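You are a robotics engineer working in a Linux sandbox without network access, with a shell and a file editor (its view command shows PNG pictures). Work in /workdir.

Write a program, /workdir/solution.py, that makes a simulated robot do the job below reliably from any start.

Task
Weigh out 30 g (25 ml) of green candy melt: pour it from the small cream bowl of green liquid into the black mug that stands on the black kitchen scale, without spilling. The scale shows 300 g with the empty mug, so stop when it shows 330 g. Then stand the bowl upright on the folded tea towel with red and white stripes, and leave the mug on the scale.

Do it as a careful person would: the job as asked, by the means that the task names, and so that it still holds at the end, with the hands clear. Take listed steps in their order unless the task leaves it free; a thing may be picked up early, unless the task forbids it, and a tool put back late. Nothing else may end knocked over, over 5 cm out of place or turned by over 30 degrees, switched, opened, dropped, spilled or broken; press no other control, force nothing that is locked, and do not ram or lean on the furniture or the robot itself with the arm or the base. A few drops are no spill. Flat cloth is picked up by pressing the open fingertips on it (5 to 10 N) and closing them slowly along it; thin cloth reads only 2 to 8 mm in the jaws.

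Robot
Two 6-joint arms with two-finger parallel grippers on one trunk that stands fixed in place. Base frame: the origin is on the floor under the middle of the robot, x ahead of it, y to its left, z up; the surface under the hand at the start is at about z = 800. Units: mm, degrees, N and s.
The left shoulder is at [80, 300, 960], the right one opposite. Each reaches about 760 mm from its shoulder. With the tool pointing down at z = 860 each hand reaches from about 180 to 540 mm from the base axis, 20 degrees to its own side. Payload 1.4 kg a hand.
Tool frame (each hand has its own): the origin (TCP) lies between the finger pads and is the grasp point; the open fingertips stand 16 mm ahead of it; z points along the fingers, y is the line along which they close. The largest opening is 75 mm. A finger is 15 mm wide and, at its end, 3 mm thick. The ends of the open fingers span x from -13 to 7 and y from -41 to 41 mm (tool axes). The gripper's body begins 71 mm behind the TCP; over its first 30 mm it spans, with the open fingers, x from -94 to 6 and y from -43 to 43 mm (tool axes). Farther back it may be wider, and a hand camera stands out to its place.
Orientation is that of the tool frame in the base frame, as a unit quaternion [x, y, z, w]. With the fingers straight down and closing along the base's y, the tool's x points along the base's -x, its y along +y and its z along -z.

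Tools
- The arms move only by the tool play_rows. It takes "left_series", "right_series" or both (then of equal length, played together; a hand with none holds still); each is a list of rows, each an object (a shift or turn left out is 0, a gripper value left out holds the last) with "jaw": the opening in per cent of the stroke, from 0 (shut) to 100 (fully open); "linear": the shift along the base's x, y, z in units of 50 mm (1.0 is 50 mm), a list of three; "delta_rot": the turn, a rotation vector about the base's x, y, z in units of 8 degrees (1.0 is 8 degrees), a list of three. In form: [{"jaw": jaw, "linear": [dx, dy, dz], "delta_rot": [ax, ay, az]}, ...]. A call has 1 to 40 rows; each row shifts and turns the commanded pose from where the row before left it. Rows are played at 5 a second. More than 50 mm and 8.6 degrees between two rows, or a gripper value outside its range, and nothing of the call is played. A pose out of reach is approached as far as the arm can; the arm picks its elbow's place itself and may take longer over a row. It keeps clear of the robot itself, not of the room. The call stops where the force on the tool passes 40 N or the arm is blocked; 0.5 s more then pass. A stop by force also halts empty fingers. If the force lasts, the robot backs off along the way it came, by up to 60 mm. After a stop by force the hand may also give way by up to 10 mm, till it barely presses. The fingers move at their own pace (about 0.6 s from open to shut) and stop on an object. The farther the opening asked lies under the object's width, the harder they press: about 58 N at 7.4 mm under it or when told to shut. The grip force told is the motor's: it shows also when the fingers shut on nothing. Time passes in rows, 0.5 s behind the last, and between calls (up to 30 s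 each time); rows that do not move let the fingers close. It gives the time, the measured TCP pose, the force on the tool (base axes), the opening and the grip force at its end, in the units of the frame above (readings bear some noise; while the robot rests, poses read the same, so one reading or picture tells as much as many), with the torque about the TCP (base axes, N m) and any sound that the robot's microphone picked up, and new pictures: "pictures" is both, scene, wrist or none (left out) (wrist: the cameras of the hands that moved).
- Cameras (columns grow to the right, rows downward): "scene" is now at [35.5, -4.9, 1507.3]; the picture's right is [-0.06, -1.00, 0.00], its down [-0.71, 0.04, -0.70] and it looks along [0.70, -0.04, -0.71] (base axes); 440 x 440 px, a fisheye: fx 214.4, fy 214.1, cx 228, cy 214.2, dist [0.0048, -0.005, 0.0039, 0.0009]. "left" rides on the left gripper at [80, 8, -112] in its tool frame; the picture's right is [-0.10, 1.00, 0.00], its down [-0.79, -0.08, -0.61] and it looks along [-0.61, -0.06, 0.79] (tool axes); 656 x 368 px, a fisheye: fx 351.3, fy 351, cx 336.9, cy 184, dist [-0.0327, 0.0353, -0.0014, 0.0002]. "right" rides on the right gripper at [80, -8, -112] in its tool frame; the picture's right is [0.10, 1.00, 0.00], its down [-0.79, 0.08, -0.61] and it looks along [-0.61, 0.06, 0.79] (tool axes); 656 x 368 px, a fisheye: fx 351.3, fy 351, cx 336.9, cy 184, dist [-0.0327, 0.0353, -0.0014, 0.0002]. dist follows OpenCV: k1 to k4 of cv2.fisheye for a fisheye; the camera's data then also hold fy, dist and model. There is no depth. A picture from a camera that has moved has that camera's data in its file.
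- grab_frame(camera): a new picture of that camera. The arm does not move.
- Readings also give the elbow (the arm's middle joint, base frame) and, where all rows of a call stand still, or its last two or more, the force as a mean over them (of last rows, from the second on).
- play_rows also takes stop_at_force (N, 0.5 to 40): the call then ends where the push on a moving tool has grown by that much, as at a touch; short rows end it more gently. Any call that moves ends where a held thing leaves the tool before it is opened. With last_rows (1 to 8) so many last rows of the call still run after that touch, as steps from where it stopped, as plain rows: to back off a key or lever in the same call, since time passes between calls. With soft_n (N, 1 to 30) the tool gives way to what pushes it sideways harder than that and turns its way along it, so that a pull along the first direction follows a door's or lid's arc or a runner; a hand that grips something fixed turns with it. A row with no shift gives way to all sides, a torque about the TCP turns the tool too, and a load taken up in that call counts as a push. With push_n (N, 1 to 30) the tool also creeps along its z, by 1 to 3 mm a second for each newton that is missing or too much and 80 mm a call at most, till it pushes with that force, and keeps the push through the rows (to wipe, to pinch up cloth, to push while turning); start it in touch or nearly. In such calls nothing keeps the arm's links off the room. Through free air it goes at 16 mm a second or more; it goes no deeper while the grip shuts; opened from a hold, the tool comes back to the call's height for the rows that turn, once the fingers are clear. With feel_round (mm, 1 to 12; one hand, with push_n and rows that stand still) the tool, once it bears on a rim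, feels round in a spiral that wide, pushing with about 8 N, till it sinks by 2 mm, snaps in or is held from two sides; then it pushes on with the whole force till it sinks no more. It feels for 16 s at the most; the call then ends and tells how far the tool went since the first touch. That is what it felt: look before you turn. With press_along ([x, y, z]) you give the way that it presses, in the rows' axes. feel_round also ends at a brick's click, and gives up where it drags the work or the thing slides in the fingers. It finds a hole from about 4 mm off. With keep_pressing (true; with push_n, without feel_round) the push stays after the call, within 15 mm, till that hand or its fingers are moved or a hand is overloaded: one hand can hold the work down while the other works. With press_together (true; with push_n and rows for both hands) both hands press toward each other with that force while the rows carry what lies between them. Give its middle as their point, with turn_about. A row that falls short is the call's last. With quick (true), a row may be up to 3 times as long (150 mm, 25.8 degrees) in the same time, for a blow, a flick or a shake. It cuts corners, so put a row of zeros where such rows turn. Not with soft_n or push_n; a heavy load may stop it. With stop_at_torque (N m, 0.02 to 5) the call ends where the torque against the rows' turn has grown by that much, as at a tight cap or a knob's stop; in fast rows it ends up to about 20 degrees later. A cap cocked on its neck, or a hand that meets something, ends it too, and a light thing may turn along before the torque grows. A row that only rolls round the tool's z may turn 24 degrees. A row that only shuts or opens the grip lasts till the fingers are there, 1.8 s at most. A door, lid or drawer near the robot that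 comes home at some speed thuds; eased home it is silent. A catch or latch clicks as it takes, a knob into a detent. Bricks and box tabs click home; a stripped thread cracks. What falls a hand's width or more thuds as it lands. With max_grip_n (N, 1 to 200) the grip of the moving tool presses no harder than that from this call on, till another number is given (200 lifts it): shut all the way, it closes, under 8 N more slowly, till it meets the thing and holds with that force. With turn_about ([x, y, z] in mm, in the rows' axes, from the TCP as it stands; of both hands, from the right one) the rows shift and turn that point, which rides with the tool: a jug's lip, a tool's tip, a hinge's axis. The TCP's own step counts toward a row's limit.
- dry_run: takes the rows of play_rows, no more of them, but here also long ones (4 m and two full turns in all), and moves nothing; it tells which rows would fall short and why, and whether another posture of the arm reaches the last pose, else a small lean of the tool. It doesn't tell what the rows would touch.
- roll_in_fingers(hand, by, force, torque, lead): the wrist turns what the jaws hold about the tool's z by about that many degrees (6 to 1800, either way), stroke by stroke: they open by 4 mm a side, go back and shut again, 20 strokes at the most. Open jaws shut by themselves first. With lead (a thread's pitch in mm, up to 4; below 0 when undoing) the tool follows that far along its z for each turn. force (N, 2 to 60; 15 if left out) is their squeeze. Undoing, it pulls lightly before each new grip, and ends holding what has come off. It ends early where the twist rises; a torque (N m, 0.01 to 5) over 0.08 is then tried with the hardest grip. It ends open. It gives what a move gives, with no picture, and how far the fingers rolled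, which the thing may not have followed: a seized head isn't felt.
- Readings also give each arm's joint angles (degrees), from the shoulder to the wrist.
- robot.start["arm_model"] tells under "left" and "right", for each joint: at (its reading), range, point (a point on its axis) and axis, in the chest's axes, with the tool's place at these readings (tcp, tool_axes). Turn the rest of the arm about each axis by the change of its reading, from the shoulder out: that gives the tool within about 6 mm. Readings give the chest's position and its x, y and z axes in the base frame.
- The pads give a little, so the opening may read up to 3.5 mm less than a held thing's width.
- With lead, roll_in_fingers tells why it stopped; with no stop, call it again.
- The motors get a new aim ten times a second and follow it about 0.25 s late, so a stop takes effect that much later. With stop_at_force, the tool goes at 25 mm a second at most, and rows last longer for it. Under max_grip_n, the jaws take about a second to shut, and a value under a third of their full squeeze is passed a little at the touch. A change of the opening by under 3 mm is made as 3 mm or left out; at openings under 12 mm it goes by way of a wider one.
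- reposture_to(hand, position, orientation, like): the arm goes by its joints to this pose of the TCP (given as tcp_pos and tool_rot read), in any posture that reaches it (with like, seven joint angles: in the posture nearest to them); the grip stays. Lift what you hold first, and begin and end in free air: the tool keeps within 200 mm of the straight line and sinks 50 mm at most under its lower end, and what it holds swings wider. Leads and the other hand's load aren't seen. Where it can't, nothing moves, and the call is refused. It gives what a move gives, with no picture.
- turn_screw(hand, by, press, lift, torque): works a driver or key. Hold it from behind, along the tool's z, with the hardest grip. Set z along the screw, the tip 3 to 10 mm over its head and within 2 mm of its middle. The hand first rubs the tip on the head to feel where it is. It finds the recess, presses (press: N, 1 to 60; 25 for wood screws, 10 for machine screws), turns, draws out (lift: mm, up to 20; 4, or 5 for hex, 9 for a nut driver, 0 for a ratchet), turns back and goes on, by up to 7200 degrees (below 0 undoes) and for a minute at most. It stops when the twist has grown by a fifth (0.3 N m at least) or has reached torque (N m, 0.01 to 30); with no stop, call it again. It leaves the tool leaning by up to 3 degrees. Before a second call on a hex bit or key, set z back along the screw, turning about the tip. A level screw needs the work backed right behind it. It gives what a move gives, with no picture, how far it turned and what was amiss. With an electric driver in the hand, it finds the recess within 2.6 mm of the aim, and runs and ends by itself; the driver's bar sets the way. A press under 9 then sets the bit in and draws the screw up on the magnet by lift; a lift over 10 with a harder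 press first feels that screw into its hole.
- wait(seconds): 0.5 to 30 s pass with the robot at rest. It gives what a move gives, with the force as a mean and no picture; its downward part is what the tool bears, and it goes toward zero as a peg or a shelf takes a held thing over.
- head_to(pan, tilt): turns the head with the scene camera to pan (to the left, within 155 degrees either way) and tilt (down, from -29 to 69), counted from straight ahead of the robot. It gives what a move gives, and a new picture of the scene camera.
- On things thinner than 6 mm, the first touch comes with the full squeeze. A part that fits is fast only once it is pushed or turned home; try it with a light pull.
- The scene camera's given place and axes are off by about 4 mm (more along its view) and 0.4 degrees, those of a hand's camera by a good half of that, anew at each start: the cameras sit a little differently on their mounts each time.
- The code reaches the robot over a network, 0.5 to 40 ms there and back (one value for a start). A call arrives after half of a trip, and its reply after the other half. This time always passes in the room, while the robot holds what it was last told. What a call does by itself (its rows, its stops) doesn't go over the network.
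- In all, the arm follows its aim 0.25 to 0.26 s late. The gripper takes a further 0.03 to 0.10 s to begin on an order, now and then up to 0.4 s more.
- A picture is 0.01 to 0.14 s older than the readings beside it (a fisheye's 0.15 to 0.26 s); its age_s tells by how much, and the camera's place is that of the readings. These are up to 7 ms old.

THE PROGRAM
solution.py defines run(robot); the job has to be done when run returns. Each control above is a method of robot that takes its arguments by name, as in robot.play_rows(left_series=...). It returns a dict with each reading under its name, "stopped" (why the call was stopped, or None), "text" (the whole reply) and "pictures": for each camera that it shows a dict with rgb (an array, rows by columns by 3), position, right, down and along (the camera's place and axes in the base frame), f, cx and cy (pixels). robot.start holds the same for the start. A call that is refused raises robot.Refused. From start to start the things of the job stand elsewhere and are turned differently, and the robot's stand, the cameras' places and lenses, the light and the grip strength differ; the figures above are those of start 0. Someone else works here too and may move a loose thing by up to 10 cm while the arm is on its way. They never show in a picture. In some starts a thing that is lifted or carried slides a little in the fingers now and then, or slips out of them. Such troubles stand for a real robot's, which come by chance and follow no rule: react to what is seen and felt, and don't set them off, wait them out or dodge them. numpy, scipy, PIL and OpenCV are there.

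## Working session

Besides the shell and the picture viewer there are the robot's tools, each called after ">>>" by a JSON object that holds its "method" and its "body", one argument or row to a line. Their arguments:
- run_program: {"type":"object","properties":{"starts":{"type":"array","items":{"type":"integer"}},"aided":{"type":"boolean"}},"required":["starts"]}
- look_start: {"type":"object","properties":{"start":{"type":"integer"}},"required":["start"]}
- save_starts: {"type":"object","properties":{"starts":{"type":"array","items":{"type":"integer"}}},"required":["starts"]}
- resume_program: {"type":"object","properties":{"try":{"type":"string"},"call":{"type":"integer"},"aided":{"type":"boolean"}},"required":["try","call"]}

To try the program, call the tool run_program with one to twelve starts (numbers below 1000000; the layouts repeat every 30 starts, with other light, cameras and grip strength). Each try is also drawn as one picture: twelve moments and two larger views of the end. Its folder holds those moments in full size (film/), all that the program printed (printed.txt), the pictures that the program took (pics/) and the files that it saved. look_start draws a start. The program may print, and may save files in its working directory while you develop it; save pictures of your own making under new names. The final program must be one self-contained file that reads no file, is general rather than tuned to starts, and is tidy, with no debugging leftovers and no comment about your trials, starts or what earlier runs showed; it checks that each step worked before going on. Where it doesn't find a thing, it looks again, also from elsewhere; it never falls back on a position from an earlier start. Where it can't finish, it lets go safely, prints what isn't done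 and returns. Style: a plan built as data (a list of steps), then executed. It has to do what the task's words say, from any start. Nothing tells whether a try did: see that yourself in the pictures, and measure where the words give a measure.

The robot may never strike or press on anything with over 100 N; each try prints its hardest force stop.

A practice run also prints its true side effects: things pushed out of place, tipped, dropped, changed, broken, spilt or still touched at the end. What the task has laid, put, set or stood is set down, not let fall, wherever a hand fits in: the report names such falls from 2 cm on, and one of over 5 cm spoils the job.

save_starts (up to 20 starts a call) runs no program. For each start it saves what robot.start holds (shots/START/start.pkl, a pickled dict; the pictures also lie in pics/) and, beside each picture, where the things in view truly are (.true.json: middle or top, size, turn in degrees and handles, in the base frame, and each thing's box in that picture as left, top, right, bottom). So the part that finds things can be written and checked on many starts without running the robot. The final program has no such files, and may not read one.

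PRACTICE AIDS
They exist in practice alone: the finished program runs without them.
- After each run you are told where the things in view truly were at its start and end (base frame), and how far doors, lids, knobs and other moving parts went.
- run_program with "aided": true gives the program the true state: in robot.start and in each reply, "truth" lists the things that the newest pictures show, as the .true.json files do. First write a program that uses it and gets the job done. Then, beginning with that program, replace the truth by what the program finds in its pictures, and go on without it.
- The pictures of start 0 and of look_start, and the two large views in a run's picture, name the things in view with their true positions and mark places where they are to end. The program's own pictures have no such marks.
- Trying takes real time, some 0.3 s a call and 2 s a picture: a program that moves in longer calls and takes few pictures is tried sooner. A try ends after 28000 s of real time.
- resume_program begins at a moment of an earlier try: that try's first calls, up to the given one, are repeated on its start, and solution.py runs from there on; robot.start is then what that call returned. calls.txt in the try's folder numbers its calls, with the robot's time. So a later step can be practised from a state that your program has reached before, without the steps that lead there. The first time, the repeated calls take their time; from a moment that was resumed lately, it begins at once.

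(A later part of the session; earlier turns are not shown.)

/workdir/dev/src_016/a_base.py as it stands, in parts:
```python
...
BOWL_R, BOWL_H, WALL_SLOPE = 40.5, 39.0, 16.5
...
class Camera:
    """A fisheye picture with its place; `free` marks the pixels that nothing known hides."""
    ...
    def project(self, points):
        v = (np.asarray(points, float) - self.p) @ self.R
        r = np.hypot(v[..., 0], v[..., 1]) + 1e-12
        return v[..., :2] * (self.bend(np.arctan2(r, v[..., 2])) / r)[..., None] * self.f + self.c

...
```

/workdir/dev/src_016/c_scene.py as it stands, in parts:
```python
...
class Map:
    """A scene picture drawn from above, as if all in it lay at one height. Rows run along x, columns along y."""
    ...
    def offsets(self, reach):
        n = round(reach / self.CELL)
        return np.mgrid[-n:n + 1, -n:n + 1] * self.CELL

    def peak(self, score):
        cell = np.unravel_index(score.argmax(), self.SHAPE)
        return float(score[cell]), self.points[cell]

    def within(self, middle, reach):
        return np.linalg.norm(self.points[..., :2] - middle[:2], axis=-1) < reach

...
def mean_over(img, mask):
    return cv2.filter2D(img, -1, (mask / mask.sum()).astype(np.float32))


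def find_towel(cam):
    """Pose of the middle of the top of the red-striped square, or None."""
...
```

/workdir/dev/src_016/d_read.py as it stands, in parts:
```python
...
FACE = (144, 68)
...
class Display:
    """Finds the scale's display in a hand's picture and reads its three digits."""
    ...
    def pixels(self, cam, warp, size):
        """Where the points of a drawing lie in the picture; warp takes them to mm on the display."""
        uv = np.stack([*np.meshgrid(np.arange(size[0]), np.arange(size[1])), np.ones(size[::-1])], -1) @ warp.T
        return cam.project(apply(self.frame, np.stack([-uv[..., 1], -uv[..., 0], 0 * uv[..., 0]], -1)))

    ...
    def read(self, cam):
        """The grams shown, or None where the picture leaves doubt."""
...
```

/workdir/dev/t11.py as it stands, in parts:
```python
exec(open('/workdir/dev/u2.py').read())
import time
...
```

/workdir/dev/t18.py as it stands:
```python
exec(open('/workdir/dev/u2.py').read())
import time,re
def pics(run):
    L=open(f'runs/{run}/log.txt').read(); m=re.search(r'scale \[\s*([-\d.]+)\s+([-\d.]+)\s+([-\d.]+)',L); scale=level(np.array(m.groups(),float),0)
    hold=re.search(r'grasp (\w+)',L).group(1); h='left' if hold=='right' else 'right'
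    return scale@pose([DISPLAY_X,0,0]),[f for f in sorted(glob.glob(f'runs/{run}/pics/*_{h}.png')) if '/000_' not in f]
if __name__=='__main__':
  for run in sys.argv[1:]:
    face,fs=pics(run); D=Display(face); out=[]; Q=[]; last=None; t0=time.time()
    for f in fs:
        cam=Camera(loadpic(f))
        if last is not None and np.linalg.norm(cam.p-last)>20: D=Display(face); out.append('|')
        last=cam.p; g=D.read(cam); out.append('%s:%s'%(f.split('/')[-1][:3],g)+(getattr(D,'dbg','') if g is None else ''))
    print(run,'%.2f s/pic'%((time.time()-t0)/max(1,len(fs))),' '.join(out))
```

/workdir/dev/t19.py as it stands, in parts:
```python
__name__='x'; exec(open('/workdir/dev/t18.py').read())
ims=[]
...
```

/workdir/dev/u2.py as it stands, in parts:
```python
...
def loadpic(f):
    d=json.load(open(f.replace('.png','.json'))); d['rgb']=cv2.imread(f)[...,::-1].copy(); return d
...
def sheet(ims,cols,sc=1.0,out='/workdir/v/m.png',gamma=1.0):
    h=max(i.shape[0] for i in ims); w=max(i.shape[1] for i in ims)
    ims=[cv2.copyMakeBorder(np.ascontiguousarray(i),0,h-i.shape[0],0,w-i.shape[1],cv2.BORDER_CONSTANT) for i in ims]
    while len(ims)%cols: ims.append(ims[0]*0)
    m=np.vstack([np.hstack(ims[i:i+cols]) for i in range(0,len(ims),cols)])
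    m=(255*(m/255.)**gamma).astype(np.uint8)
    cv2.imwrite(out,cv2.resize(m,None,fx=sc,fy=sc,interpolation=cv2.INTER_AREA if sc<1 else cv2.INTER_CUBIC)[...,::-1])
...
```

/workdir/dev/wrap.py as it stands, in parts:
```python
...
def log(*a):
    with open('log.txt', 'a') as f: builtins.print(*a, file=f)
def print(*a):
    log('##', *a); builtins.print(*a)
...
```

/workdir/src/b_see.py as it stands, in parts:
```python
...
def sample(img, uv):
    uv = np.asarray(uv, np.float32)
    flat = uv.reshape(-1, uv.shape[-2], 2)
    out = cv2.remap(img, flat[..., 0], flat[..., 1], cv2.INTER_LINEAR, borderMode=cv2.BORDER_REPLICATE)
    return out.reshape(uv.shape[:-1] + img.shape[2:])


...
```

View /workdir/runs/017_start61/film.png

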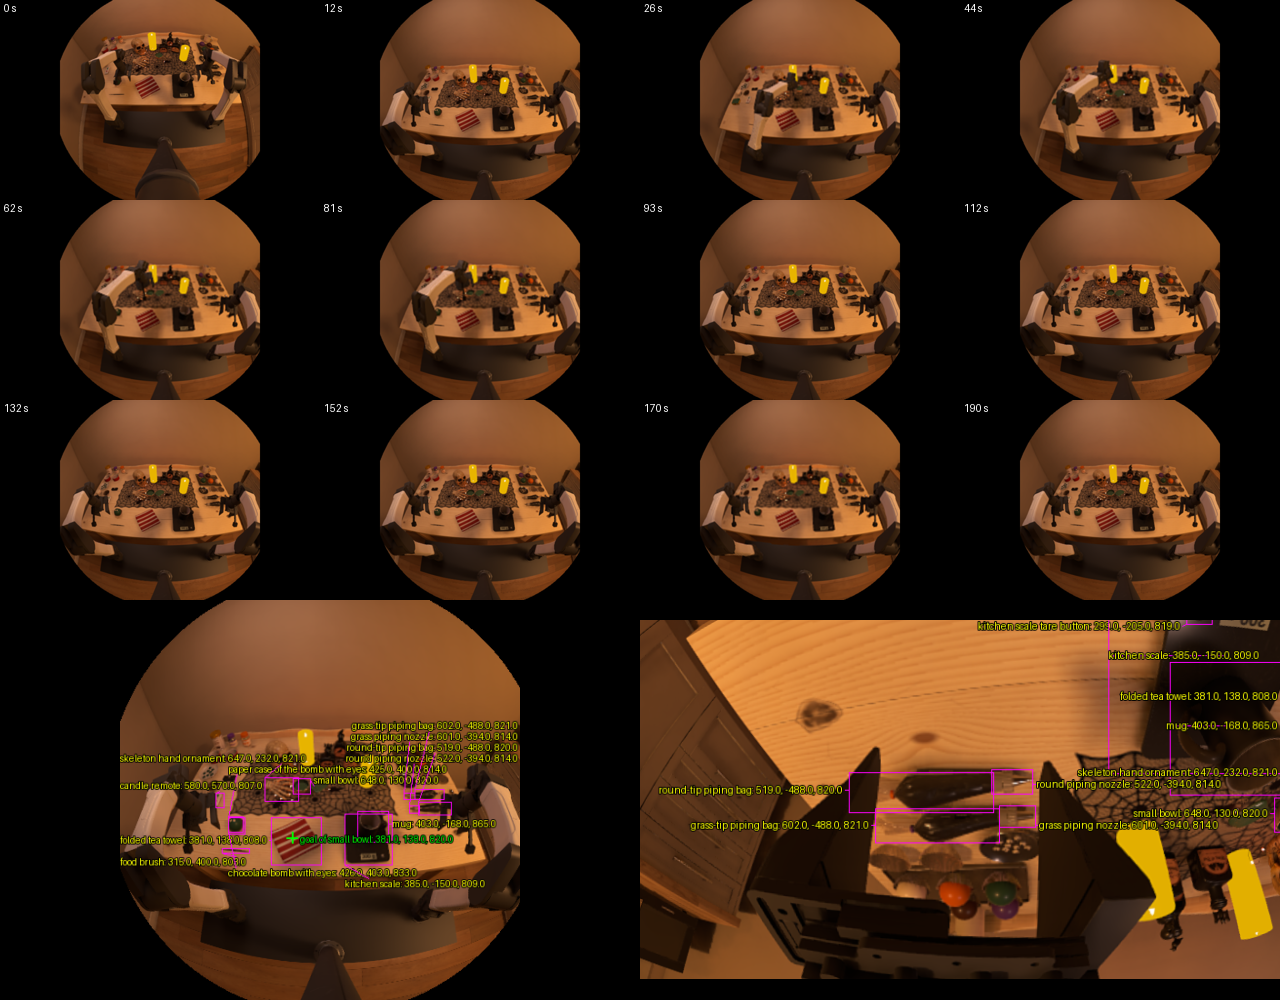

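```bash
cd /workdir; for r in 3 4 5 7 8 10 13 50 53 72 31; do echo -n "$r: "; grep -- '->' runs/017_start$r/log.txt | awk '{ if ($3=="carry") {split($5,a,"/"); if ($NF!=300) printf "%s@%.0f ", $NF-300, a[1]} else printf "[%s] ", $NF}' | sed 's/\[300\] //g'; echo; done; cat > dev/v5.py <<'E'
exec(open('/workdir/dev/u2.py').read())
ims=[]
for run in sys.argv[1:]:
    f=sorted(glob.glob(f'runs/{run}/pics/*_scene.png'))[-1]
    for f in sorted(glob.glob(f'runs/{run}/pics/*_scene.png'))[::-1]:
        cam=Camera(loadpic(f))
        if abs(cam.R[1,2])<0.05 and abs(cam.R[2,2]+0.766)<0.03: break
    tw=find_towel(cam); c=cam.project(tw[:3,3]).astype(int)
    im=cv2.resize(cam.rgb[c[1]-45:c[1]+35,c[0]-40:c[0]+40],None,fx=3,fy=3,interpolation=cv2.INTER_CUBIC)
    top=Map(cam,tw[2,3]+BOWL_H); r=np.hypot(*top.offsets(56))
    green=np.clip(-top.red/0.35,0,1)*(top.colour[...,1]<math.log(190))
    disc=mean_over(green,r<BOWL_R-6)-mean_over(green,abs(r-BOWL_R-5)<4)
    sh=np.sqrt(abs(mean_over(top.light**2,r<BOWL_R-14)-mean_over(top.light,r<BOWL_R-14)**2))
    sc,p=top.peak(disc*top.within(tw[:3,3],80)); s2,p2=top.peak((disc-sh)*top.within(tw[:3,3],80))
    cv2.putText(im,'%s %.2f %.2f'%(run[4:],sc,s2),(3,14),0,0.5,(255,255,255),1); ims.append(im); print(run,f[-13:],p,p2,'%.2f %.2f'%(sc,s2))
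sheet(ims,6)
E
python3 dev/v5.py 017_start{3,4,5,7,8,10,13,50,53,72,31}
```

```text
3: -300@17 -300@23 -300@23 1@30 5@31 8@31 9@31 10@31 10@31 12@32 15@33 18@34 21@34 22@34 22@34 23@34 24@35 26@36 27@36 28@36 28@36 29@36 30@37 31@38 32@38 33@38 33@38 33@38 29@38 29@39 30@40 32@40 37@40 [334] [334] [334] [334] 
4: 5@28 10@28 12@28 13@28 13@28 14@28 15@29 17@30 19@30 23@30 24@30 24@30 [320] [320] 20@28 20@29 20@30 20@30 21@31 27@32 29@32 29@32 30@32 28@32 26@32 26@33 27@34 28@35 30@35 31@35 32@35 32@35 32@35 33@36 33@37 34@37 [335] [335] [335] [335] 
5: 4@28 9@28 11@28 12@28 13@28 14@29 16@30 19@30 21@30 22@30 22@30 23@31 25@32 27@32 28@32 28@32 29@32 29@33 30@34 31@34 32@34 32@34 32@34 33@34 33@35 34@36 [331] [331] [331] [331] 
7: 6@26 10@26 12@26 13@26 14@26 14@27 16@27 19@28 22@28 23@28 18@28 19@29 24@30 26@30 27@30 28@30 24@30 24@31 25@32 26@32 32@33 [329] [329] [329] [329] 
8: 1@22 3@22 5@23 7@23 8@23 9@23 10@24 11@24 13@25 14@26 15@26 18@27 19@27 20@27 22@27 23@27 24@27 24@27 25@28 25@28 26@29 27@30 28@31 29@31 30@31 30@31 31@31 32@31 32@31 32@31 33@31 33@32 [329] [329] [329] [329] 
10: 1@23 5@24 8@24 10@24 12@24 13@24 15@24 16@24 17@24 17@25 18@26 19@26 21@27 22@28 23@29 24@29 26@29 27@29 28@29 29@29 30@29 31@29 31@29 31@29 32@30 32@31 26@31 34@32 [331] [331] [331] [331] 
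13: 1@26 3@27 5@27 7@28 [308] [308] 8@26 9@27 12@28 8@28 9@28 12@29 10@30 11@30 12@31 13@32 14@32 15@33 16@34 17@34 18@35 19@36 21@37 22@37 24@38 25@38 26@38 27@38 28@38 28@38 29@39 29@39 30@40 31@40 31@40 32@40 33@40 33@40 34@40 [339] [339] [339] [339] 
50: 1@23 2@24 4@24 5@25 7@26 9@26 11@26 13@26 [311] [311] 11@24 11@24 11@25 11@26 11@27 11@27 12@28 16@29 18@29 18@29 19@29 20@29 20@30 21@31 22@32 24@32 25@32 26@32 27@32 23@32 28@33 29@34 29@34 30@34 31@34 32@34 33@34 [329] [329] [329] [329] 
53: 4@29 9@30 12@30 13@30 14@30 14@30 15@30 17@31 19@32 21@32 22@32 23@32 24@32 24@33 25@34 26@35 27@35 29@35 29@35 25@35 25@36 30@37 32@37 [328] [328] 28@35 28@36 28@37 29@38 29@38 30@39 31@39 32@39 32@39 33@39 33@39 33@39 33@40 34@40 [334] [334] [334] [334] 
72: -300@22 1@23 2@24 [303] [303] 3@22 3@22 3@23 6@24 -300@24 8@24 9@25 -300@26 11@26 13@27 14@27 15@28 -300@29 18@29 19@29 20@30 -300@31 23@31 24@32 26@32 26@32 27@32 28@32 28@32 29@33 30@34 31@34 32@34 32@34 33@34 33@34 33@34 34@35 [331] [331] [331] [331] 
31: -300@16 1@23 3@24 4@24 5@25 7@26 9@26 11@26 13@26 14@26 15@26 16@27 -300@28 -300@28 [316] [316] 16@26 16@27 16@27 16@28 17@29 18@29 22@30 23@30 24@30 25@30 26@31 26@31 27@32 28@32 28@33 29@34 30@34 31@34 32@34 33@34 [329] [329] [329] [329] 
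017_start3 202_scene.png [366. 116. 856.] [366. 116. 856.] 0.88 0.79
017_start4 208_scene.png [374. 208. 856.] [372. 208. 856.] 0.89 0.80
017_start5 189_scene.png [364.  54. 856.] [364.  54. 856.] 0.84 0.72
017_start7 158_scene.png [438. 294. 856.] [436. 292. 856.] 0.85 0.77
017_start8 176_scene.png [406. 120. 856.] [402. 120. 856.] 0.85 0.53
017_start10 199_scene.png [286.  32. 856.] [282.  32. 856.] 0.33 0.01
017_start13 236_scene.png [432. 212. 856.] [428. 210. 856.] 0.67 0.26
017_start50 198_scene.png [464.  94. 856.] [462.  92. 856.] 0.74 0.42
017_start53 265_scene.png [386. 204. 856.] [384. 202. 856.] 0.87 0.78
017_start72 231_scene.png [396. 126. 856.] [392. 126. 856.] 0.74 0.38
017_start31 192_scene.png [376. 122. 856.] [376. 122. 856.] 0.87 0.77
```

View /workdir/v/m.png

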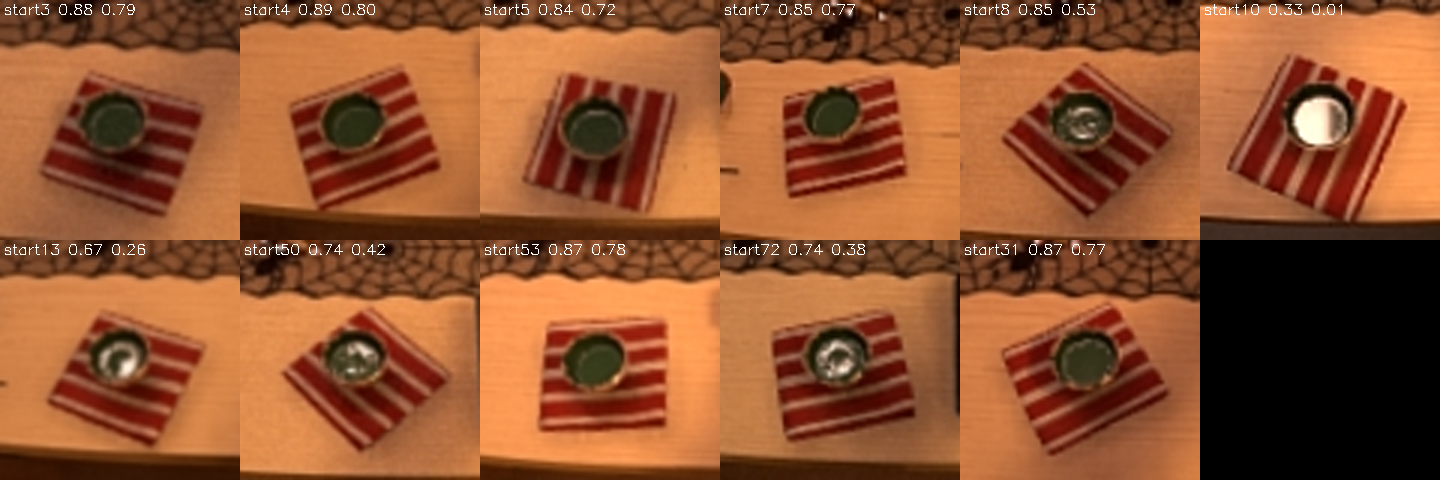

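```bash
cd /workdir; cat > dev/t23.py <<'E'
__name__='x'; exec(open('/workdir/dev/t18.py').read())
ims=[]
for a in sys.argv[1:]:
    run,lo,hi=a.split(':'); face,fs=pics(run); D=Display(face); row=[]
    for f in fs:
        cam=Camera(loadpic(f)); g=D.read(cam)
        if D.warp is None: continue
        im=sample(cam.rgb,D.pixels(cam,D.warp,FACE)).astype(float); im=(im*255/im.max()).astype(np.uint8)
        im=np.vstack([im,np.zeros((14,144,3),np.uint8)]); cv2.putText(im,f'{run[9:]} {f.split("/")[-1][:3]} {g}',(3,78),0,0.4,(255,255,255),1); row.append(im)
    ims+=row[int(lo):int(hi) or None]
sheet(ims,10)
E
python3 dev/t23.py 017_start13:-10:0 017_start3:-10:0 017_start4:-20:0 017_start7:-20:0 017_start53:-10:0 017_start72:10:30; grep -- '->\|carry' runs/017_start13/log.txt | tail -22 | cut -c1-130
```

```text
121 t121.2 carry tilt 38.0/37.9 err [-0.6  0.1  0.3] sag [ 2.9 -1.9  8.6] w 4.1 q4 34 -> 326
123 t122.1 carry tilt 38.0/37.9 err [-0.7  0.2  0.2] sag [ 2.9 -1.9  8.6] w 4.1 q4 34 -> 327
125 t123.0 carry tilt 38.0/38.0 err [-0.7  0.3  0.1] sag [ 2.9 -1.9  8.6] w 4.1 q4 33 -> 328
127 t123.9 carry tilt 38.0/38.0 err [-0.7  0.3  0. ] sag [ 2.9 -1.9  8.6] w 4.1 q4 33 -> 328
129 t124.8 carry tilt 38.7/38.8 err [-0.9  0.9  0.8] sag [ 2.9 -1.9  8.6] w 4.1 q4 33 -> 329
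131 t125.7 carry tilt 39.4/39.1 err [-0.8  0.9  2.3] sag [ 2.9 -1.9  8.6] w 4.1 q4 32 -> 329
133 t126.5 carry tilt 40.1/39.8 err [-0.5 -0.5 -1.1] sag [ 2.9 -1.9  8.6] w 4.1 q4 33 -> 330
135 t127.4 carry tilt 40.1/39.8 err [-0.5 -0.5 -0.9] sag [ 2.9 -1.9  8.6] w 4.1 q4 32 -> 331
137 t128.3 carry tilt 40.1/39.8 err [-0.5 -0.6 -0.9] sag [ 2.9 -1.9  8.6] w 4.1 q4 32 -> 331
139 t129.2 carry tilt 40.1/39.8 err [-0.6 -0.6 -0.9] sag [ 2.9 -1.9  8.6] w 4.1 q4 32 -> 332
141 t130.1 carry tilt 40.1/39.8 err [-0.6 -0.6 -0.9] sag [ 2.9 -1.9  8.6] w 4.1 q4 32 -> 333
143 t131.0 carry tilt 40.1/39.8 err [-0.6 -0.7 -0.9] sag [ 2.9 -1.9  8.6] w 4.1 q4 32 -> 333
145 t131.9 carry tilt 40.1/39.8 err [-0.6 -0.7 -0.8] sag [ 2.9 -1.9  8.6] w 4.1 q4 32 -> 334
147 t133.6 carry tilt 24.1/25.3 err [-1.1 -0.6 -9.3] sag [ 3.2 -1.2 13.8] w 4.1 q4 38
150 -> 339
152 -> 339
153 t144.3 carry tilt 0.0/2.7 err [ 1.6  0.1 -3.4] sag [ 2.3 -1.3 15.4] w 4.1 q4 44
155 -> 339
157 -> 339
163 t166.3 carry tilt 0.0/1.7 err [-0.1  0.1 -0. ] sag [0. 0. 8.] w 4.1 q4 120
164 t168.8 carry tilt 0.0/1.5 err [-3.5  0.2  4.1] sag [ 2.2 -0.2  5.1] w 4.1 q4 135
166 t170.8 carry tilt 0.0/1.5 err [-1.7  0.2  1.7] sag [ 3.2 -0.4  3.6] w 4.1 q4 139
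```

View /workdir/v/m.png

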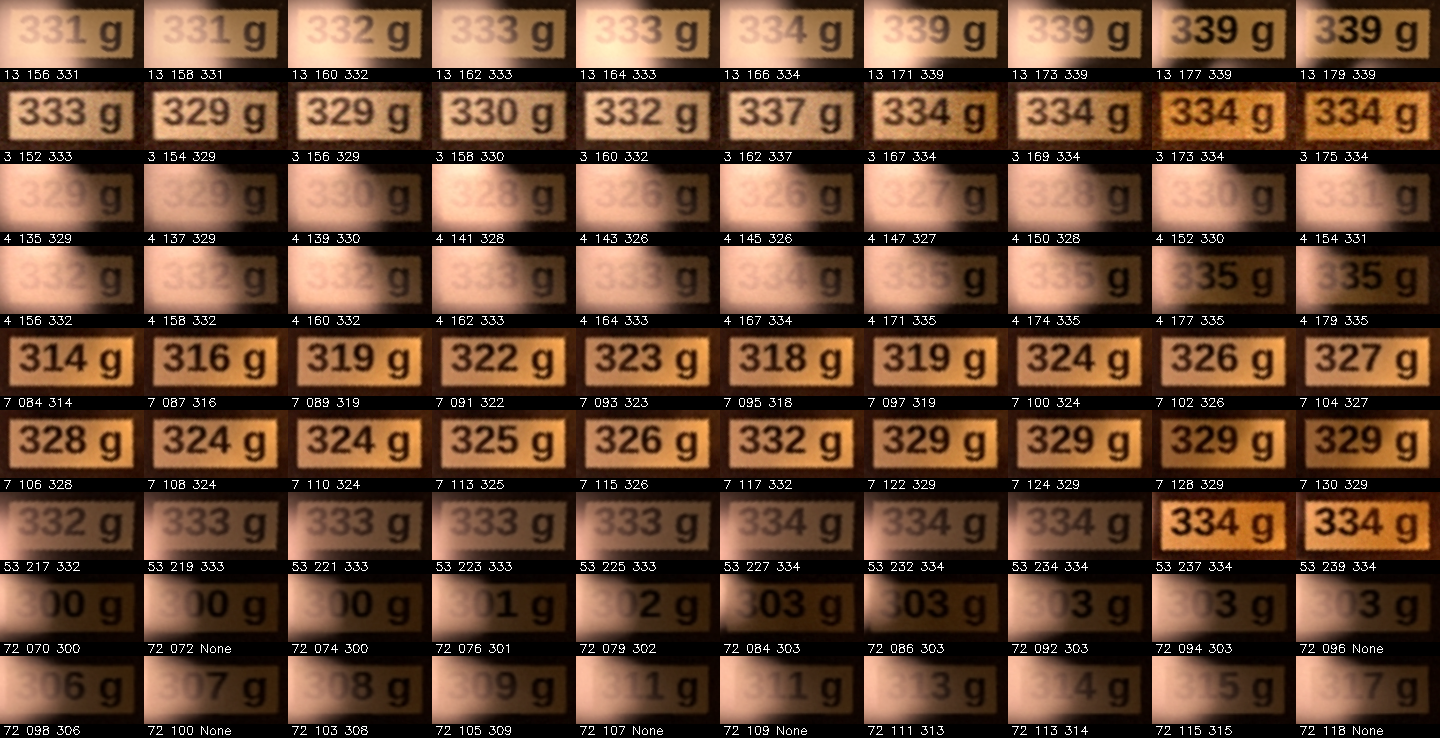

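```bash
cd /workdir; wc -l src/*; cat dev/build.sh; cat dev/wrap.py; cat src/a_base.py src/b_see.py
```

```text
  184 src/a_base.py
  199 src/b_see.py
  109 src/c_scene.py
  105 src/d_read.py
  124 src/e_arm.py
  220 src/f_plan.py
  406 src/g_job.py
 1347 total
#!/bin/bash
cd /workdir; cat src/[a-z]_*.py $@ > solution.py; python3 -c "import ast;ast.parse(open('solution.py').read())"; wc -l solution.py


# ======== development wrapper
import pickle, builtins, time, traceback
np.set_printoptions(precision=1, suppress=True, linewidth=200)
def log(*a):
    with open('log.txt', 'a') as f: builtins.print(*a, file=f)
def print(*a):
    log('##', *a); builtins.print(*a)
_S = dict(n=0, link=None, job=None, quiet=False)
def _tr(name='small bowl'):
    return [(t['centre'], t['yaw'], t['tilt']) for t in _S['link'].readings.get('truth', []) if t['name'] == name]
_call = Link.call
def call(self, control, **kw):
    _S['link'] = self
    r = _call(self, control, **kw); _S['n'] += 1
    if r.get('pictures') and not _S['quiet']:
        pickle.dump({k: v for k, v in self.readings.items() if k != 'arm_model'}, open(f"rep{_S['n']:03d}.pkl", 'wb'))
    if r.get('stopped'): log(_S['n'], 'STOPPED', r['stopped'], r.get('text', '')[:300])
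    return r
Link.call = call
_locate = locate
def locate(cam, T, outline, span, **kw):
    M, s = _locate(cam, T, outline, span, **kw)
    pickle.dump(dict(cam=cam.__dict__, T=T, M=M, outline=outline.__name__, span=span, kw=kw, s=s), open(f"fit{_S['n']:03d}{outline.__name__[0]}.pkl", 'wb'))
    log(_S['n'], outline.__name__[:4], span, 'fit %.2f' % s, 'at', M[:3, 3], 'd', M[:3, 3] - T[:3, 3], 'tilt', M[:2, 2] * 57.3, apply(M, [0, 0, -19.5]) if outline is bowl_outline else '', _tr('small bowl' if outline is bowl_outline else 'mug'))
    return M, s
def _wrap(cls, name, after):
    f = getattr(cls, name)
    def g(self, *a, **k):
        r = f(self, *a, **k); after(self, r, *a); return r
    g.__name__ = name
    setattr(cls, name, g)
def _arm(tag):
    return lambda a, r, *x: log(_S['n'], tag, a.hand, 'p', a.pose[:3, 3], 'lag', a.aim[:3, 3] - a.pose[:3, 3], 'q4 %.0f' % a.q[2], 'w', a.width, 'F', a.reading('force'))
_lh = locate_held
def locate_held(cam, T, tool):
    M, s = _lh(cam, T, tool); B = np.linalg.inv(M) @ tool
    pickle.dump(dict(cam=cam.__dict__, T=T, M=M, outline='bowl_outline', span=0, tool=tool, s=s), open(f"fit{_S['n']:03d}h.pkl", 'wb'))
    w = min(_S['link'].readings[h + '_width'] for h in ('left', 'right'))
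    log(_S['n'], 't%.0f HELD fit %.2f w %.1f depth %.1f lean %.1f slope %.1f tilt %.1f' % (_S['link'].readings['clock'], s, w, pinch_depth(B), np.degrees(np.arctan2(-B[2, 0], -B[2, 2])), np.degrees(np.arcsin(abs(B[2, 1]))), np.degrees(np.arccos(M[2, 2]))), 'd', M[:3, 3] - T[:3, 3], _tr())
    return M, s
for n in ('nudge', 'trim', 'set_jaws', 'swing'): _wrap(Arm, n, _arm(n))
_wrap(Arm, 'line', lambda a, r, goal, speed=0, *x: speed == 15 and _S['job'].holder and _arm('line')(a, r))
_wrap(Job, '__init__', lambda j, r, *x: _S.update(job=j))
_wrap(Job, 'survey', lambda j, r: log(_S['n'], 'survey bowl', j.bowl, 'mug', j.mug, 'towel', j.towel[:3, 3], 'scale', j.scale[:3, 3], np.array(j.candles).round().tolist()))
def _carry(j, r, B, *x):
    H = j.held_pose()
    _S['carry'] = '%d t%.1f carry tilt %.1f/%.1f err %s sag %s w %.1f q4 %.0f' % (_S['n'], j.link.readings['clock'], math.degrees(math.acos(min(1, B[2, 2]))), math.degrees(math.acos(min(1, H[2, 2]))), H[:3, 3] - B[:3, 3], j.sag, j.holder.width, j.holder.q[2])
    if not _S['quiet']: log(_S['carry'])
_wrap(Job, 'steer', _carry)
_wrap(Job, 'read_scale', lambda j, r: log(_S['carry'] if _S['quiet'] else _S['n'], '->', r))
_stream = Job.stream
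def stream(self, rise):
    _S['quiet'] = True
    try: return _stream(self, rise)
    finally: _S['quiet'] = False
Job.stream = stream
_pg = plan_grasp
def plan_grasp(*a):
    r = _pg(*a); log('grasp', r[0].hand, r[1], round(r[2])); return r
"""Weighs green candy melt into the mug on the scale and stands the bowl on the tea towel.

One hand pinches the bowl's rim and pours; the camera of the other reads the scale.
Lengths are in mm and angles in degrees; a pose is a 4 x 4 matrix.
"""
import collections
import copy
import functools
import itertools
import math

import cv2
import numpy as np
from scipy.spatial.transform import Rotation as Rot

EMPTY_GRAMS, WANTED_GRAMS = 300, 330

TABLE = 800.0
BOWL_R, BOWL_H, WALL_SLOPE = 40.5, 39.0, 16.5
BOWL_PROFILE = np.array([[40.5, -1.5], [39.3, -6], [37.85, -11], [35.8, -16],
                         [33.4, -21.5], [30.2, -27], [27.3, -30.5], [22, -34]])
MUG_R, MUG_H = 39.0, 95.0
SCALE_SIZE, SCALE_H = (220, 170), 18.0
DISPLAY_SIZE, DISPLAY_X = (24, 62), -86.0
TOWEL_SIDE, TOWEL_H = 160.0, 17.0
CANDLE_R = 38.0

UP = np.array([0.0, 0.0, 1.0])


class Setback(Exception):
    """A step did not work out."""


# ---------------------------------------------------------------- geometry

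def unit(v):
    v = np.asarray(v, float)
    return v / np.linalg.norm(v)


def turn(axis, degrees):
    x, y, z = unit(axis)
    k = np.array([[0, -z, y], [z, 0, -x], [-y, x, 0]])
    a = math.radians(degrees)
    return np.eye(3) + math.sin(a) * k + (1 - math.cos(a)) * k @ k


def rotvec(R):
    return np.degrees(Rot.from_matrix(R).as_rotvec())


def from_rotvec(v):
    return Rot.from_rotvec(np.radians(v)).as_matrix()


def pose(p=(0, 0, 0), R=np.eye(3)):
    T = np.eye(4)
    T[:3, 3], T[:3, :3] = p, R
    return T


def level(p, yaw):
    return pose(p, turn(UP, yaw))


def shifted(T, d):
    return pose(T[:3, 3] + d, T[:3, :3])


def apply(T, points):
    return np.asarray(points, float) @ T[:3, :3].T + T[:3, 3]


def blend(A, B, share):
    v = rotvec(B[:3, :3] @ A[:3, :3].T)
    return pose(A[:3, 3] + share * (B[:3, 3] - A[:3, 3]), from_rotvec(share * v) @ A[:3, :3])


def gap(A, B):
    """Distance and angle between two poses."""
    return np.linalg.norm(B[:3, 3] - A[:3, 3]), np.linalg.norm(rotvec(B[:3, :3] @ A[:3, :3].T))


def heading(a, b):
    return math.degrees(math.atan2(b[1] - a[1], b[0] - a[0]))


def along(yaw):
    return turn(UP, yaw)[:, 0]


def circle(r, z=0.0, n=72):
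    a = (np.arange(n) + 0.5) * 2 * np.pi / n
    return np.stack([r * np.cos(a), r * np.sin(a), np.full(n, z)], 1)


def pointing_down(yaw, pitch):
    """Tool axes with the fingers pitched forward from straight down."""
    return turn(UP, yaw) @ turn([0, 1, 0], -pitch) @ np.diag([-1.0, 1.0, -1.0])


class Kinematics:
    """One arm's six moving joints, from the robot's arm model."""
    MOVING = [0, 1, 3, 4, 5, 6]

    def __init__(self, start, hand):
        model = start["arm_model"][hand]
        chest = pose(start["chest position"], np.array(start["chest axes"], float).T)
        self.at = np.array(model["at"])[self.MOVING]
        self.low, self.high = np.array(model["range"])[self.MOVING].T
        self.points = apply(chest, np.array(model["point"])[self.MOVING])
        self.axes = np.array([unit(chest[:3, :3] @ model["axis"][i]) for i in self.MOVING])
        self.tool = chest @ pose(model["tcp"], np.array(model["tool_axes"]).T)
        self.tool[:3, :3] = Rot.from_matrix(self.tool[:3, :3]).as_matrix()
        self.shoulder = self.points[0]
        self.side = 1 if hand == "left" else -1

    def chain(self, q):
        """The tool's pose, and a point on and the way of each joint's axis."""
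        T, points, axes = np.eye(4), [], []
        for point, axis, angle in zip(self.points, self.axes, q - self.at):
            points.append(apply(T, point))
            axes.append(T[:3, :3] @ axis)
            R = turn(axis, angle)
            T = T @ pose(point - R @ point, R)
        return T @ self.tool, np.array(points), np.array(axes)

    def forward(self, q):
        return self.chain(q)[0]

    def inverse(self, goal, q, rounds=40):
        """Joint angles near q for a tool pose, and by how much they miss it."""
        for _ in range(rounds):
            T, points, axes = self.chain(q)
            error = np.r_[goal[:3, 3] - T[:3, 3], 200 * np.radians(rotvec(goal[:3, :3] @ T[:3, :3].T))]
            if np.linalg.norm(error) < 0.05:
                break
            J = np.vstack([np.cross(axes, T[:3, 3] - points).T, 200 * axes.T])
            step = np.degrees(J.T @ np.linalg.solve(J @ J.T + 25 * np.eye(6), error))
            q = np.clip(q + step * 20 / max(np.abs(step).max(), 20), self.low, self.high)
        return q, float(np.linalg.norm(error))


class Camera:
    """A fisheye picture with its place; `free` marks the pixels that nothing known hides."""

    def __init__(self, picture):
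        self.rgb = picture["rgb"]
        self.p = np.array(picture["position"], float)
        self.R = Rot.from_matrix(np.array([picture[k] for k in ("right", "down", "along")], float).T).as_matrix()
        self.f = np.array([picture["f"], picture.get("fy", picture["f"])], float)
        self.c = np.array([picture["cx"], picture["cy"]], float)
        self.k = np.array(picture.get("dist", np.zeros(4)), float)
        self.free = np.pad(np.ones(np.subtract(self.rgb.shape[:2], 6), np.float32), 3)

    def placed(self, T):
        cam = copy.copy(self)
        cam.p, cam.R, cam.free = T[:3, 3], T[:3, :3], self.free.copy()
        return cam

    def bend(self, angle):
        return angle * np.polyval(np.r_[self.k[::-1], 1], angle * angle)

    def project(self, points):
        v = (np.asarray(points, float) - self.p) @ self.R
        r = np.hypot(v[..., 0], v[..., 1]) + 1e-12
        return v[..., :2] * (self.bend(np.arctan2(r, v[..., 2])) / r)[..., None] * self.f + self.c

    def rays(self, uv):
        m = (np.asarray(uv, float) - self.c) / self.f
        angle = bent = np.hypot(m[..., 0], m[..., 1]) + 1e-12
        for _ in range(8):
            angle = angle - (self.bend(angle) - bent)
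        return np.concatenate([m * (np.sin(angle) / bent)[..., None], np.cos(angle)[..., None]], -1) @ self.R.T

    def on_level(self, uv, z):
        rays = self.rays(uv)
        return self.p + rays * ((z - self.p[2]) / rays[..., 2])[..., None]

    def hide_behind(self, corners):
        hull = cv2.convexHull(self.project(corners).round().astype(np.int32))
        cv2.fillConvexPoly(self.free, hull, 0)
        cv2.polylines(self.free, [hull], True, 0, 7)


# ---------------------------------------------------------------- outlines in a hand's picture

FINGER = np.array([[-44.5, 0, -40.5], [-6.5, 0, 14.4], [6.8, 0, 14],
                   [6.8, 2.5, 13.1], [6.8, 7.2, -13.4], [6.8, 21.1, -46.5]])


def sample(img, uv):
    uv = np.asarray(uv, np.float32)
    flat = uv.reshape(-1, uv.shape[-2], 2)
    out = cv2.remap(img, flat[..., 0], flat[..., 1], cv2.INTER_LINEAR, borderMode=cv2.BORDER_REPLICATE)
    return out.reshape(uv.shape[:-1] + img.shape[2:])


def log_colour(rgb, blur=0.7):
    return np.log(cv2.GaussianBlur(rgb.astype(np.float32), (0, 0), blur) + 12)


def edge_layers(rgb):
    """Log red, green and blue, a greenness that is freed of the room's colour cast, and smoothness."""
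    colour = log_colour(rgb)
    green = colour[..., 1] - colour[..., 0]
    green = green - np.median(green[rgb.max(2) > 40]) - 0.3
    yellow = (rgb[..., 0] > 150) & (rgb[..., 1] > 130)
    green = np.where(yellow, np.minimum(green, -0.1), green)
    rough = cv2.GaussianBlur(np.hypot(*np.gradient(colour.mean(2))), (0, 0), 2)
    return np.dstack([colour, green, np.clip(1.6 - rough / 0.06, 0.1, 1)]).astype(np.float32)


def fingers(width):
    """The corners of both fingers in the tool frame."""
    return [FINGER * [1, s, 1] + [0, s * width / 2, 0] for s in (-1, 1)]


def camera_shift(cam, width):
    """How far a hand's camera, given in the tool frame, sits off its place, from the fingers' outline."""
    points, ways = [], []
    for corners in fingers(width):
        for a, b, n in zip(corners, corners[1:], (12, 3, 1, 8, 9)):
            points += [a + (i + 0.5) / n * (b - a) for i in range(n)]
            ways += [unit(b - a)] * n
    points = np.array(points)
    t = cam.project(points + 0.1 * np.array(ways)) - cam.project(points)
    normals = np.c_[t[:, 1], -t[:, 0]] / np.linalg.norm(t, axis=1)[:, None]
    best = np.zeros(3)
    for step, count, blur, half in ((0.8, 9, 1.3, 2.0), (0.25, 5, 0.7, 1.0)):
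        g = np.arange(-count, count + 1) * step
        grid = best + np.stack(np.meshgrid(g, g, 1.4 * g), -1).reshape(-1, 3)
        img = np.sqrt(cv2.GaussianBlur(cam.rgb.astype(np.float32), (0, 0), blur))
        uv = cam.project(points - grid[:, None])
        edge = np.linalg.norm(sample(img, uv + half * normals) - sample(img, uv - half * normals), axis=-1)
        best = grid[(np.sqrt(edge).mean(1) - 0.0004 * (grid ** 2).sum(1)).argmax()]
    return best


def rim_contour(eye, radius, tube, sign):
    """Points and normals of a round rim's outer (sign 1) or inner (-1) outline, and how near each is to the eye."""
    middle, out = circle(radius, -tube), circle(1.0)
    normals = np.cross(np.cross(UP, out), middle - eye)
    normals *= -sign / np.linalg.norm(normals, axis=1)[:, None]
    return middle + tube * normals, normals, (out @ eye) / np.hypot(*eye[:2])


def belly_contour(eye, flank):
    """Points and normals of the outline of the bowl's outer wall on one flank (1 or -1)."""
    radii, heights = BOWL_PROFILE.T
    z = np.linspace(heights[0] - 1, heights[-1] + 0.5, 30)
    r, slope = np.interp(-z, -heights, radii), np.interp(-z, -heights, np.gradient(radii, heights))
    cosine = (r + slope * (eye[2] - z)) / np.hypot(*eye[:2])
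    z, r, slope, cosine = (v[abs(cosine) < 1] for v in (z, r, slope, cosine))
    a = math.atan2(eye[1], eye[0]) + flank * np.arccos(cosine)
    normals = np.c_[np.cos(a), np.sin(a), -slope] / np.hypot(1, slope)[:, None]
    return np.c_[r * np.cos(a), r * np.sin(a), z], normals


def any_edge(inside, outside, deep):
    return 0.8 * np.linalg.norm((inside - outside)[..., :3], axis=-1)


def wall_edge(inside, outside, deep):
    return np.minimum(any_edge(inside, outside, deep), 0.8) * deep[..., 4] ** 2


def bright_edge(inside, outside, deep):
    return 1.3 * (inside - outside)[..., :3].mean(-1)


def far_rim_edge(inside, outside, deep):
    return bright_edge(inside, outside, deep) * np.clip((0.04 - outside[..., 3]) / 0.12, 0, 1)


def edge_to_green(inside, outside, deep):
    return 0.8 * (outside - inside)[..., 3] + 0.4 * (inside - outside)[..., 0]


def bowl_outline(eye):
    """The bowl's outline, seen from eye in its frame, as parts of (points, normals, kind of edge)."""
    parts = [(*belly_contour(eye, flank), wall_edge) for flank in (-1, 1)]
    points, normals, near = rim_contour(eye, BOWL_R - 1.3, 1.3, -1)
    if eye[2] < 0.06 * np.linalg.norm(eye):
        return parts + [(points[near > 0.35], normals[near > 0.35], wall_edge)]
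    parts.append((points[near > 0.25], normals[near > 0.25], edge_to_green))
    points, normals, near = rim_contour(eye, BOWL_R - 1.3, 1.3, 1)
    return parts + [(points[near < 0.25], normals[near < 0.25], far_rim_edge)]


def mug_outline(eye):
    points, normals, near = rim_contour(eye, MUG_R - 1.6, 1.0, 1)
    return [(points[near > 0.1], normals[near > 0.1], bright_edge),
            (points[near < 0.1], normals[near < 0.1], any_edge),
            (*rim_contour(eye, MUG_R - 1.6, 1.0, -1)[:2], bright_edge)]


def drawn(cam, T, outline):
    """An outline's parts at pose T as (points, their pixels, normals in the picture, kind of edge)."""
    for points, normals, kind in outline(apply(np.linalg.inv(T), cam.p)):
        if len(points):
            uv = cam.project(apply(T, points))
            n = cam.project(apply(T, points + 0.1 * normals)) - uv
            yield points, uv, n / (np.linalg.norm(n, axis=1)[:, None] + 1e-12), kind


def edge_strength(cam, layers, uv, n, kind, half):
    return kind(*(sample(layers, uv + d * n) for d in (-half, half, -7))) * sample(cam.free, uv)


def search_outline(cam, layers, T, outline, span):
    """The likeliest places of an outline within span of T."""
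    layers = cv2.GaussianBlur(layers, (0, 0), 1.2)
    away, middle = np.linalg.norm(T[:3, 3] - cam.p), cam.project(T[:3, 3])
    pixels = span / away * cam.f[0]
    s = np.linspace(-pixels, pixels, 2 * math.ceil(pixels / 2.5) + 1)
    grid = np.stack(np.meshgrid(s, s), -1).reshape(-1, 2)
    found = []
    for far in away * np.exp(np.linspace(-span, span, 2 * math.ceil(span / away / 0.035) + 1) / away):
        score = sum(np.clip(edge_strength(cam, layers, uv[::2] + grid[:, None], n[::2], kind, 2.0), -0.2, 0.5).sum(1)
                    for _, uv, n, kind in drawn(cam, pose(cam.p + cam.rays(middle) * far, T[:3, :3]), outline))
        found.append((score.max(), pose(cam.p + cam.rays(middle + grid[score.argmax()]) * far, T[:3, :3])))
    return [M for _, M in sorted(found, key=lambda f: -f[0])[:4]]


def fit_outline(cam, layers, T, outline, prior):
    """The pose near T at which a round thing's outline lies best on the edges, and how well its parts do."""
    def moved(x):
        return pose(T[:3, 3] + x[:3], from_rotvec(T[:3, :2] @ x[3:]) @ T[:3, :3])

    def miss(M):
        return ((cam.project(apply(M, points)) - edges) * normals).sum(1)

    for reach in (7, 5, 3, 2.5):
        s, parts = np.arange(-reach, reach + 0.01, 0.25), []
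        for points, uv, n, kind in drawn(cam, T, outline):
            e = edge_strength(cam, layers, uv[:, None] + s[:, None] * n[:, None], n[:, None], kind, 1.0)
            k = (e * np.exp(-0.5 * (s / reach) ** 2)).argmax(1)
            seen = sample(cam.free, uv) > 0.9
            parts.append((points, uv + s[k, None] * n, n, np.clip(e[np.arange(len(k)), k] / 0.4, 0, 1) * seen, seen))
        points, edges, normals, weight, seen = map(np.concatenate, zip(*parts))
        for _ in range(4):
            trust = weight / np.hypot(1, 4 * miss(T) / reach)
            here, *near = (np.r_[trust * miss(M), prior(M)] for M in [T, *map(moved, 0.01 * np.eye(5))])
            T = moved(np.linalg.lstsq((near - here).T / 0.01, -here, rcond=None)[0])
    good = np.minimum(2 * weight, 1) * np.exp(-0.5 * miss(T) ** 2)
    cuts = np.cumsum([len(part[0]) for part in parts])[:-1]
    shares = [g.sum() / max(v.sum(), 0.7 * len(v)) for g, v in zip(np.split(good, cuts), np.split(seen, cuts))]
    return T, float(np.prod(shares) ** (1 / len(shares)))


def best_fit(cam, guesses, outline, span, prior):
    layers = edge_layers(cam.rgb)
    seeds = guesses + [M for T in guesses for M in search_outline(cam, layers, T, outline, span)]
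    fits = [fit_outline(cam, layers, M, outline, prior) for M in seeds]
    return max(fits, key=lambda f: f[1] - 0.005 * (prior(f[0]) ** 2).sum())


def locate(cam, T, outline, span, tilt=2.0):
    """Pose and fit (0 to 1) of a round thing expected within span of T and tilted from it by about tilt."""
    def prior(M):
        return np.r_[np.degrees(M[:3, 2] - T[:3, 2]) / tilt, 2 * (M[:3, 3] - T[:3, 3]) / span]

    return best_fit(cam, [T], outline, span, prior)


def locate_held(cam, T, tool):
    """Pose and fit of the bowl, which may have slid from T along the flat of the fingers."""
    def prior(M):
        tipped, moved = (M[:3, 2:] - T[:3, 2:]).T @ tool[:3, :3]
        return np.r_[np.degrees(tipped) / [6, 2, 6], moved / [6, 2, 6]]

    tips = apply(tool, [0, 0, 8])
    turns = [turn(tool[:3, 1], angle) for angle in (0, -6, 6, 12)]
    return best_fit(cam, [pose(tips - R @ tips, R) @ T for R in turns], bowl_outline, 10, prior)


def shows_green(cam, bowl):
    """Whether the opening of a bowl at this pose looks green, and what lies round it doesn't."""
    green = edge_layers(cam.rgb)[..., 3]
    inside, around = (sample(green, cam.project(apply(bowl, circle(r)))) for r in (20, BOWL_R + 6))
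    return np.mean(inside > -0.12) > 0.6 and np.mean(around > 0.05) < 0.12
```

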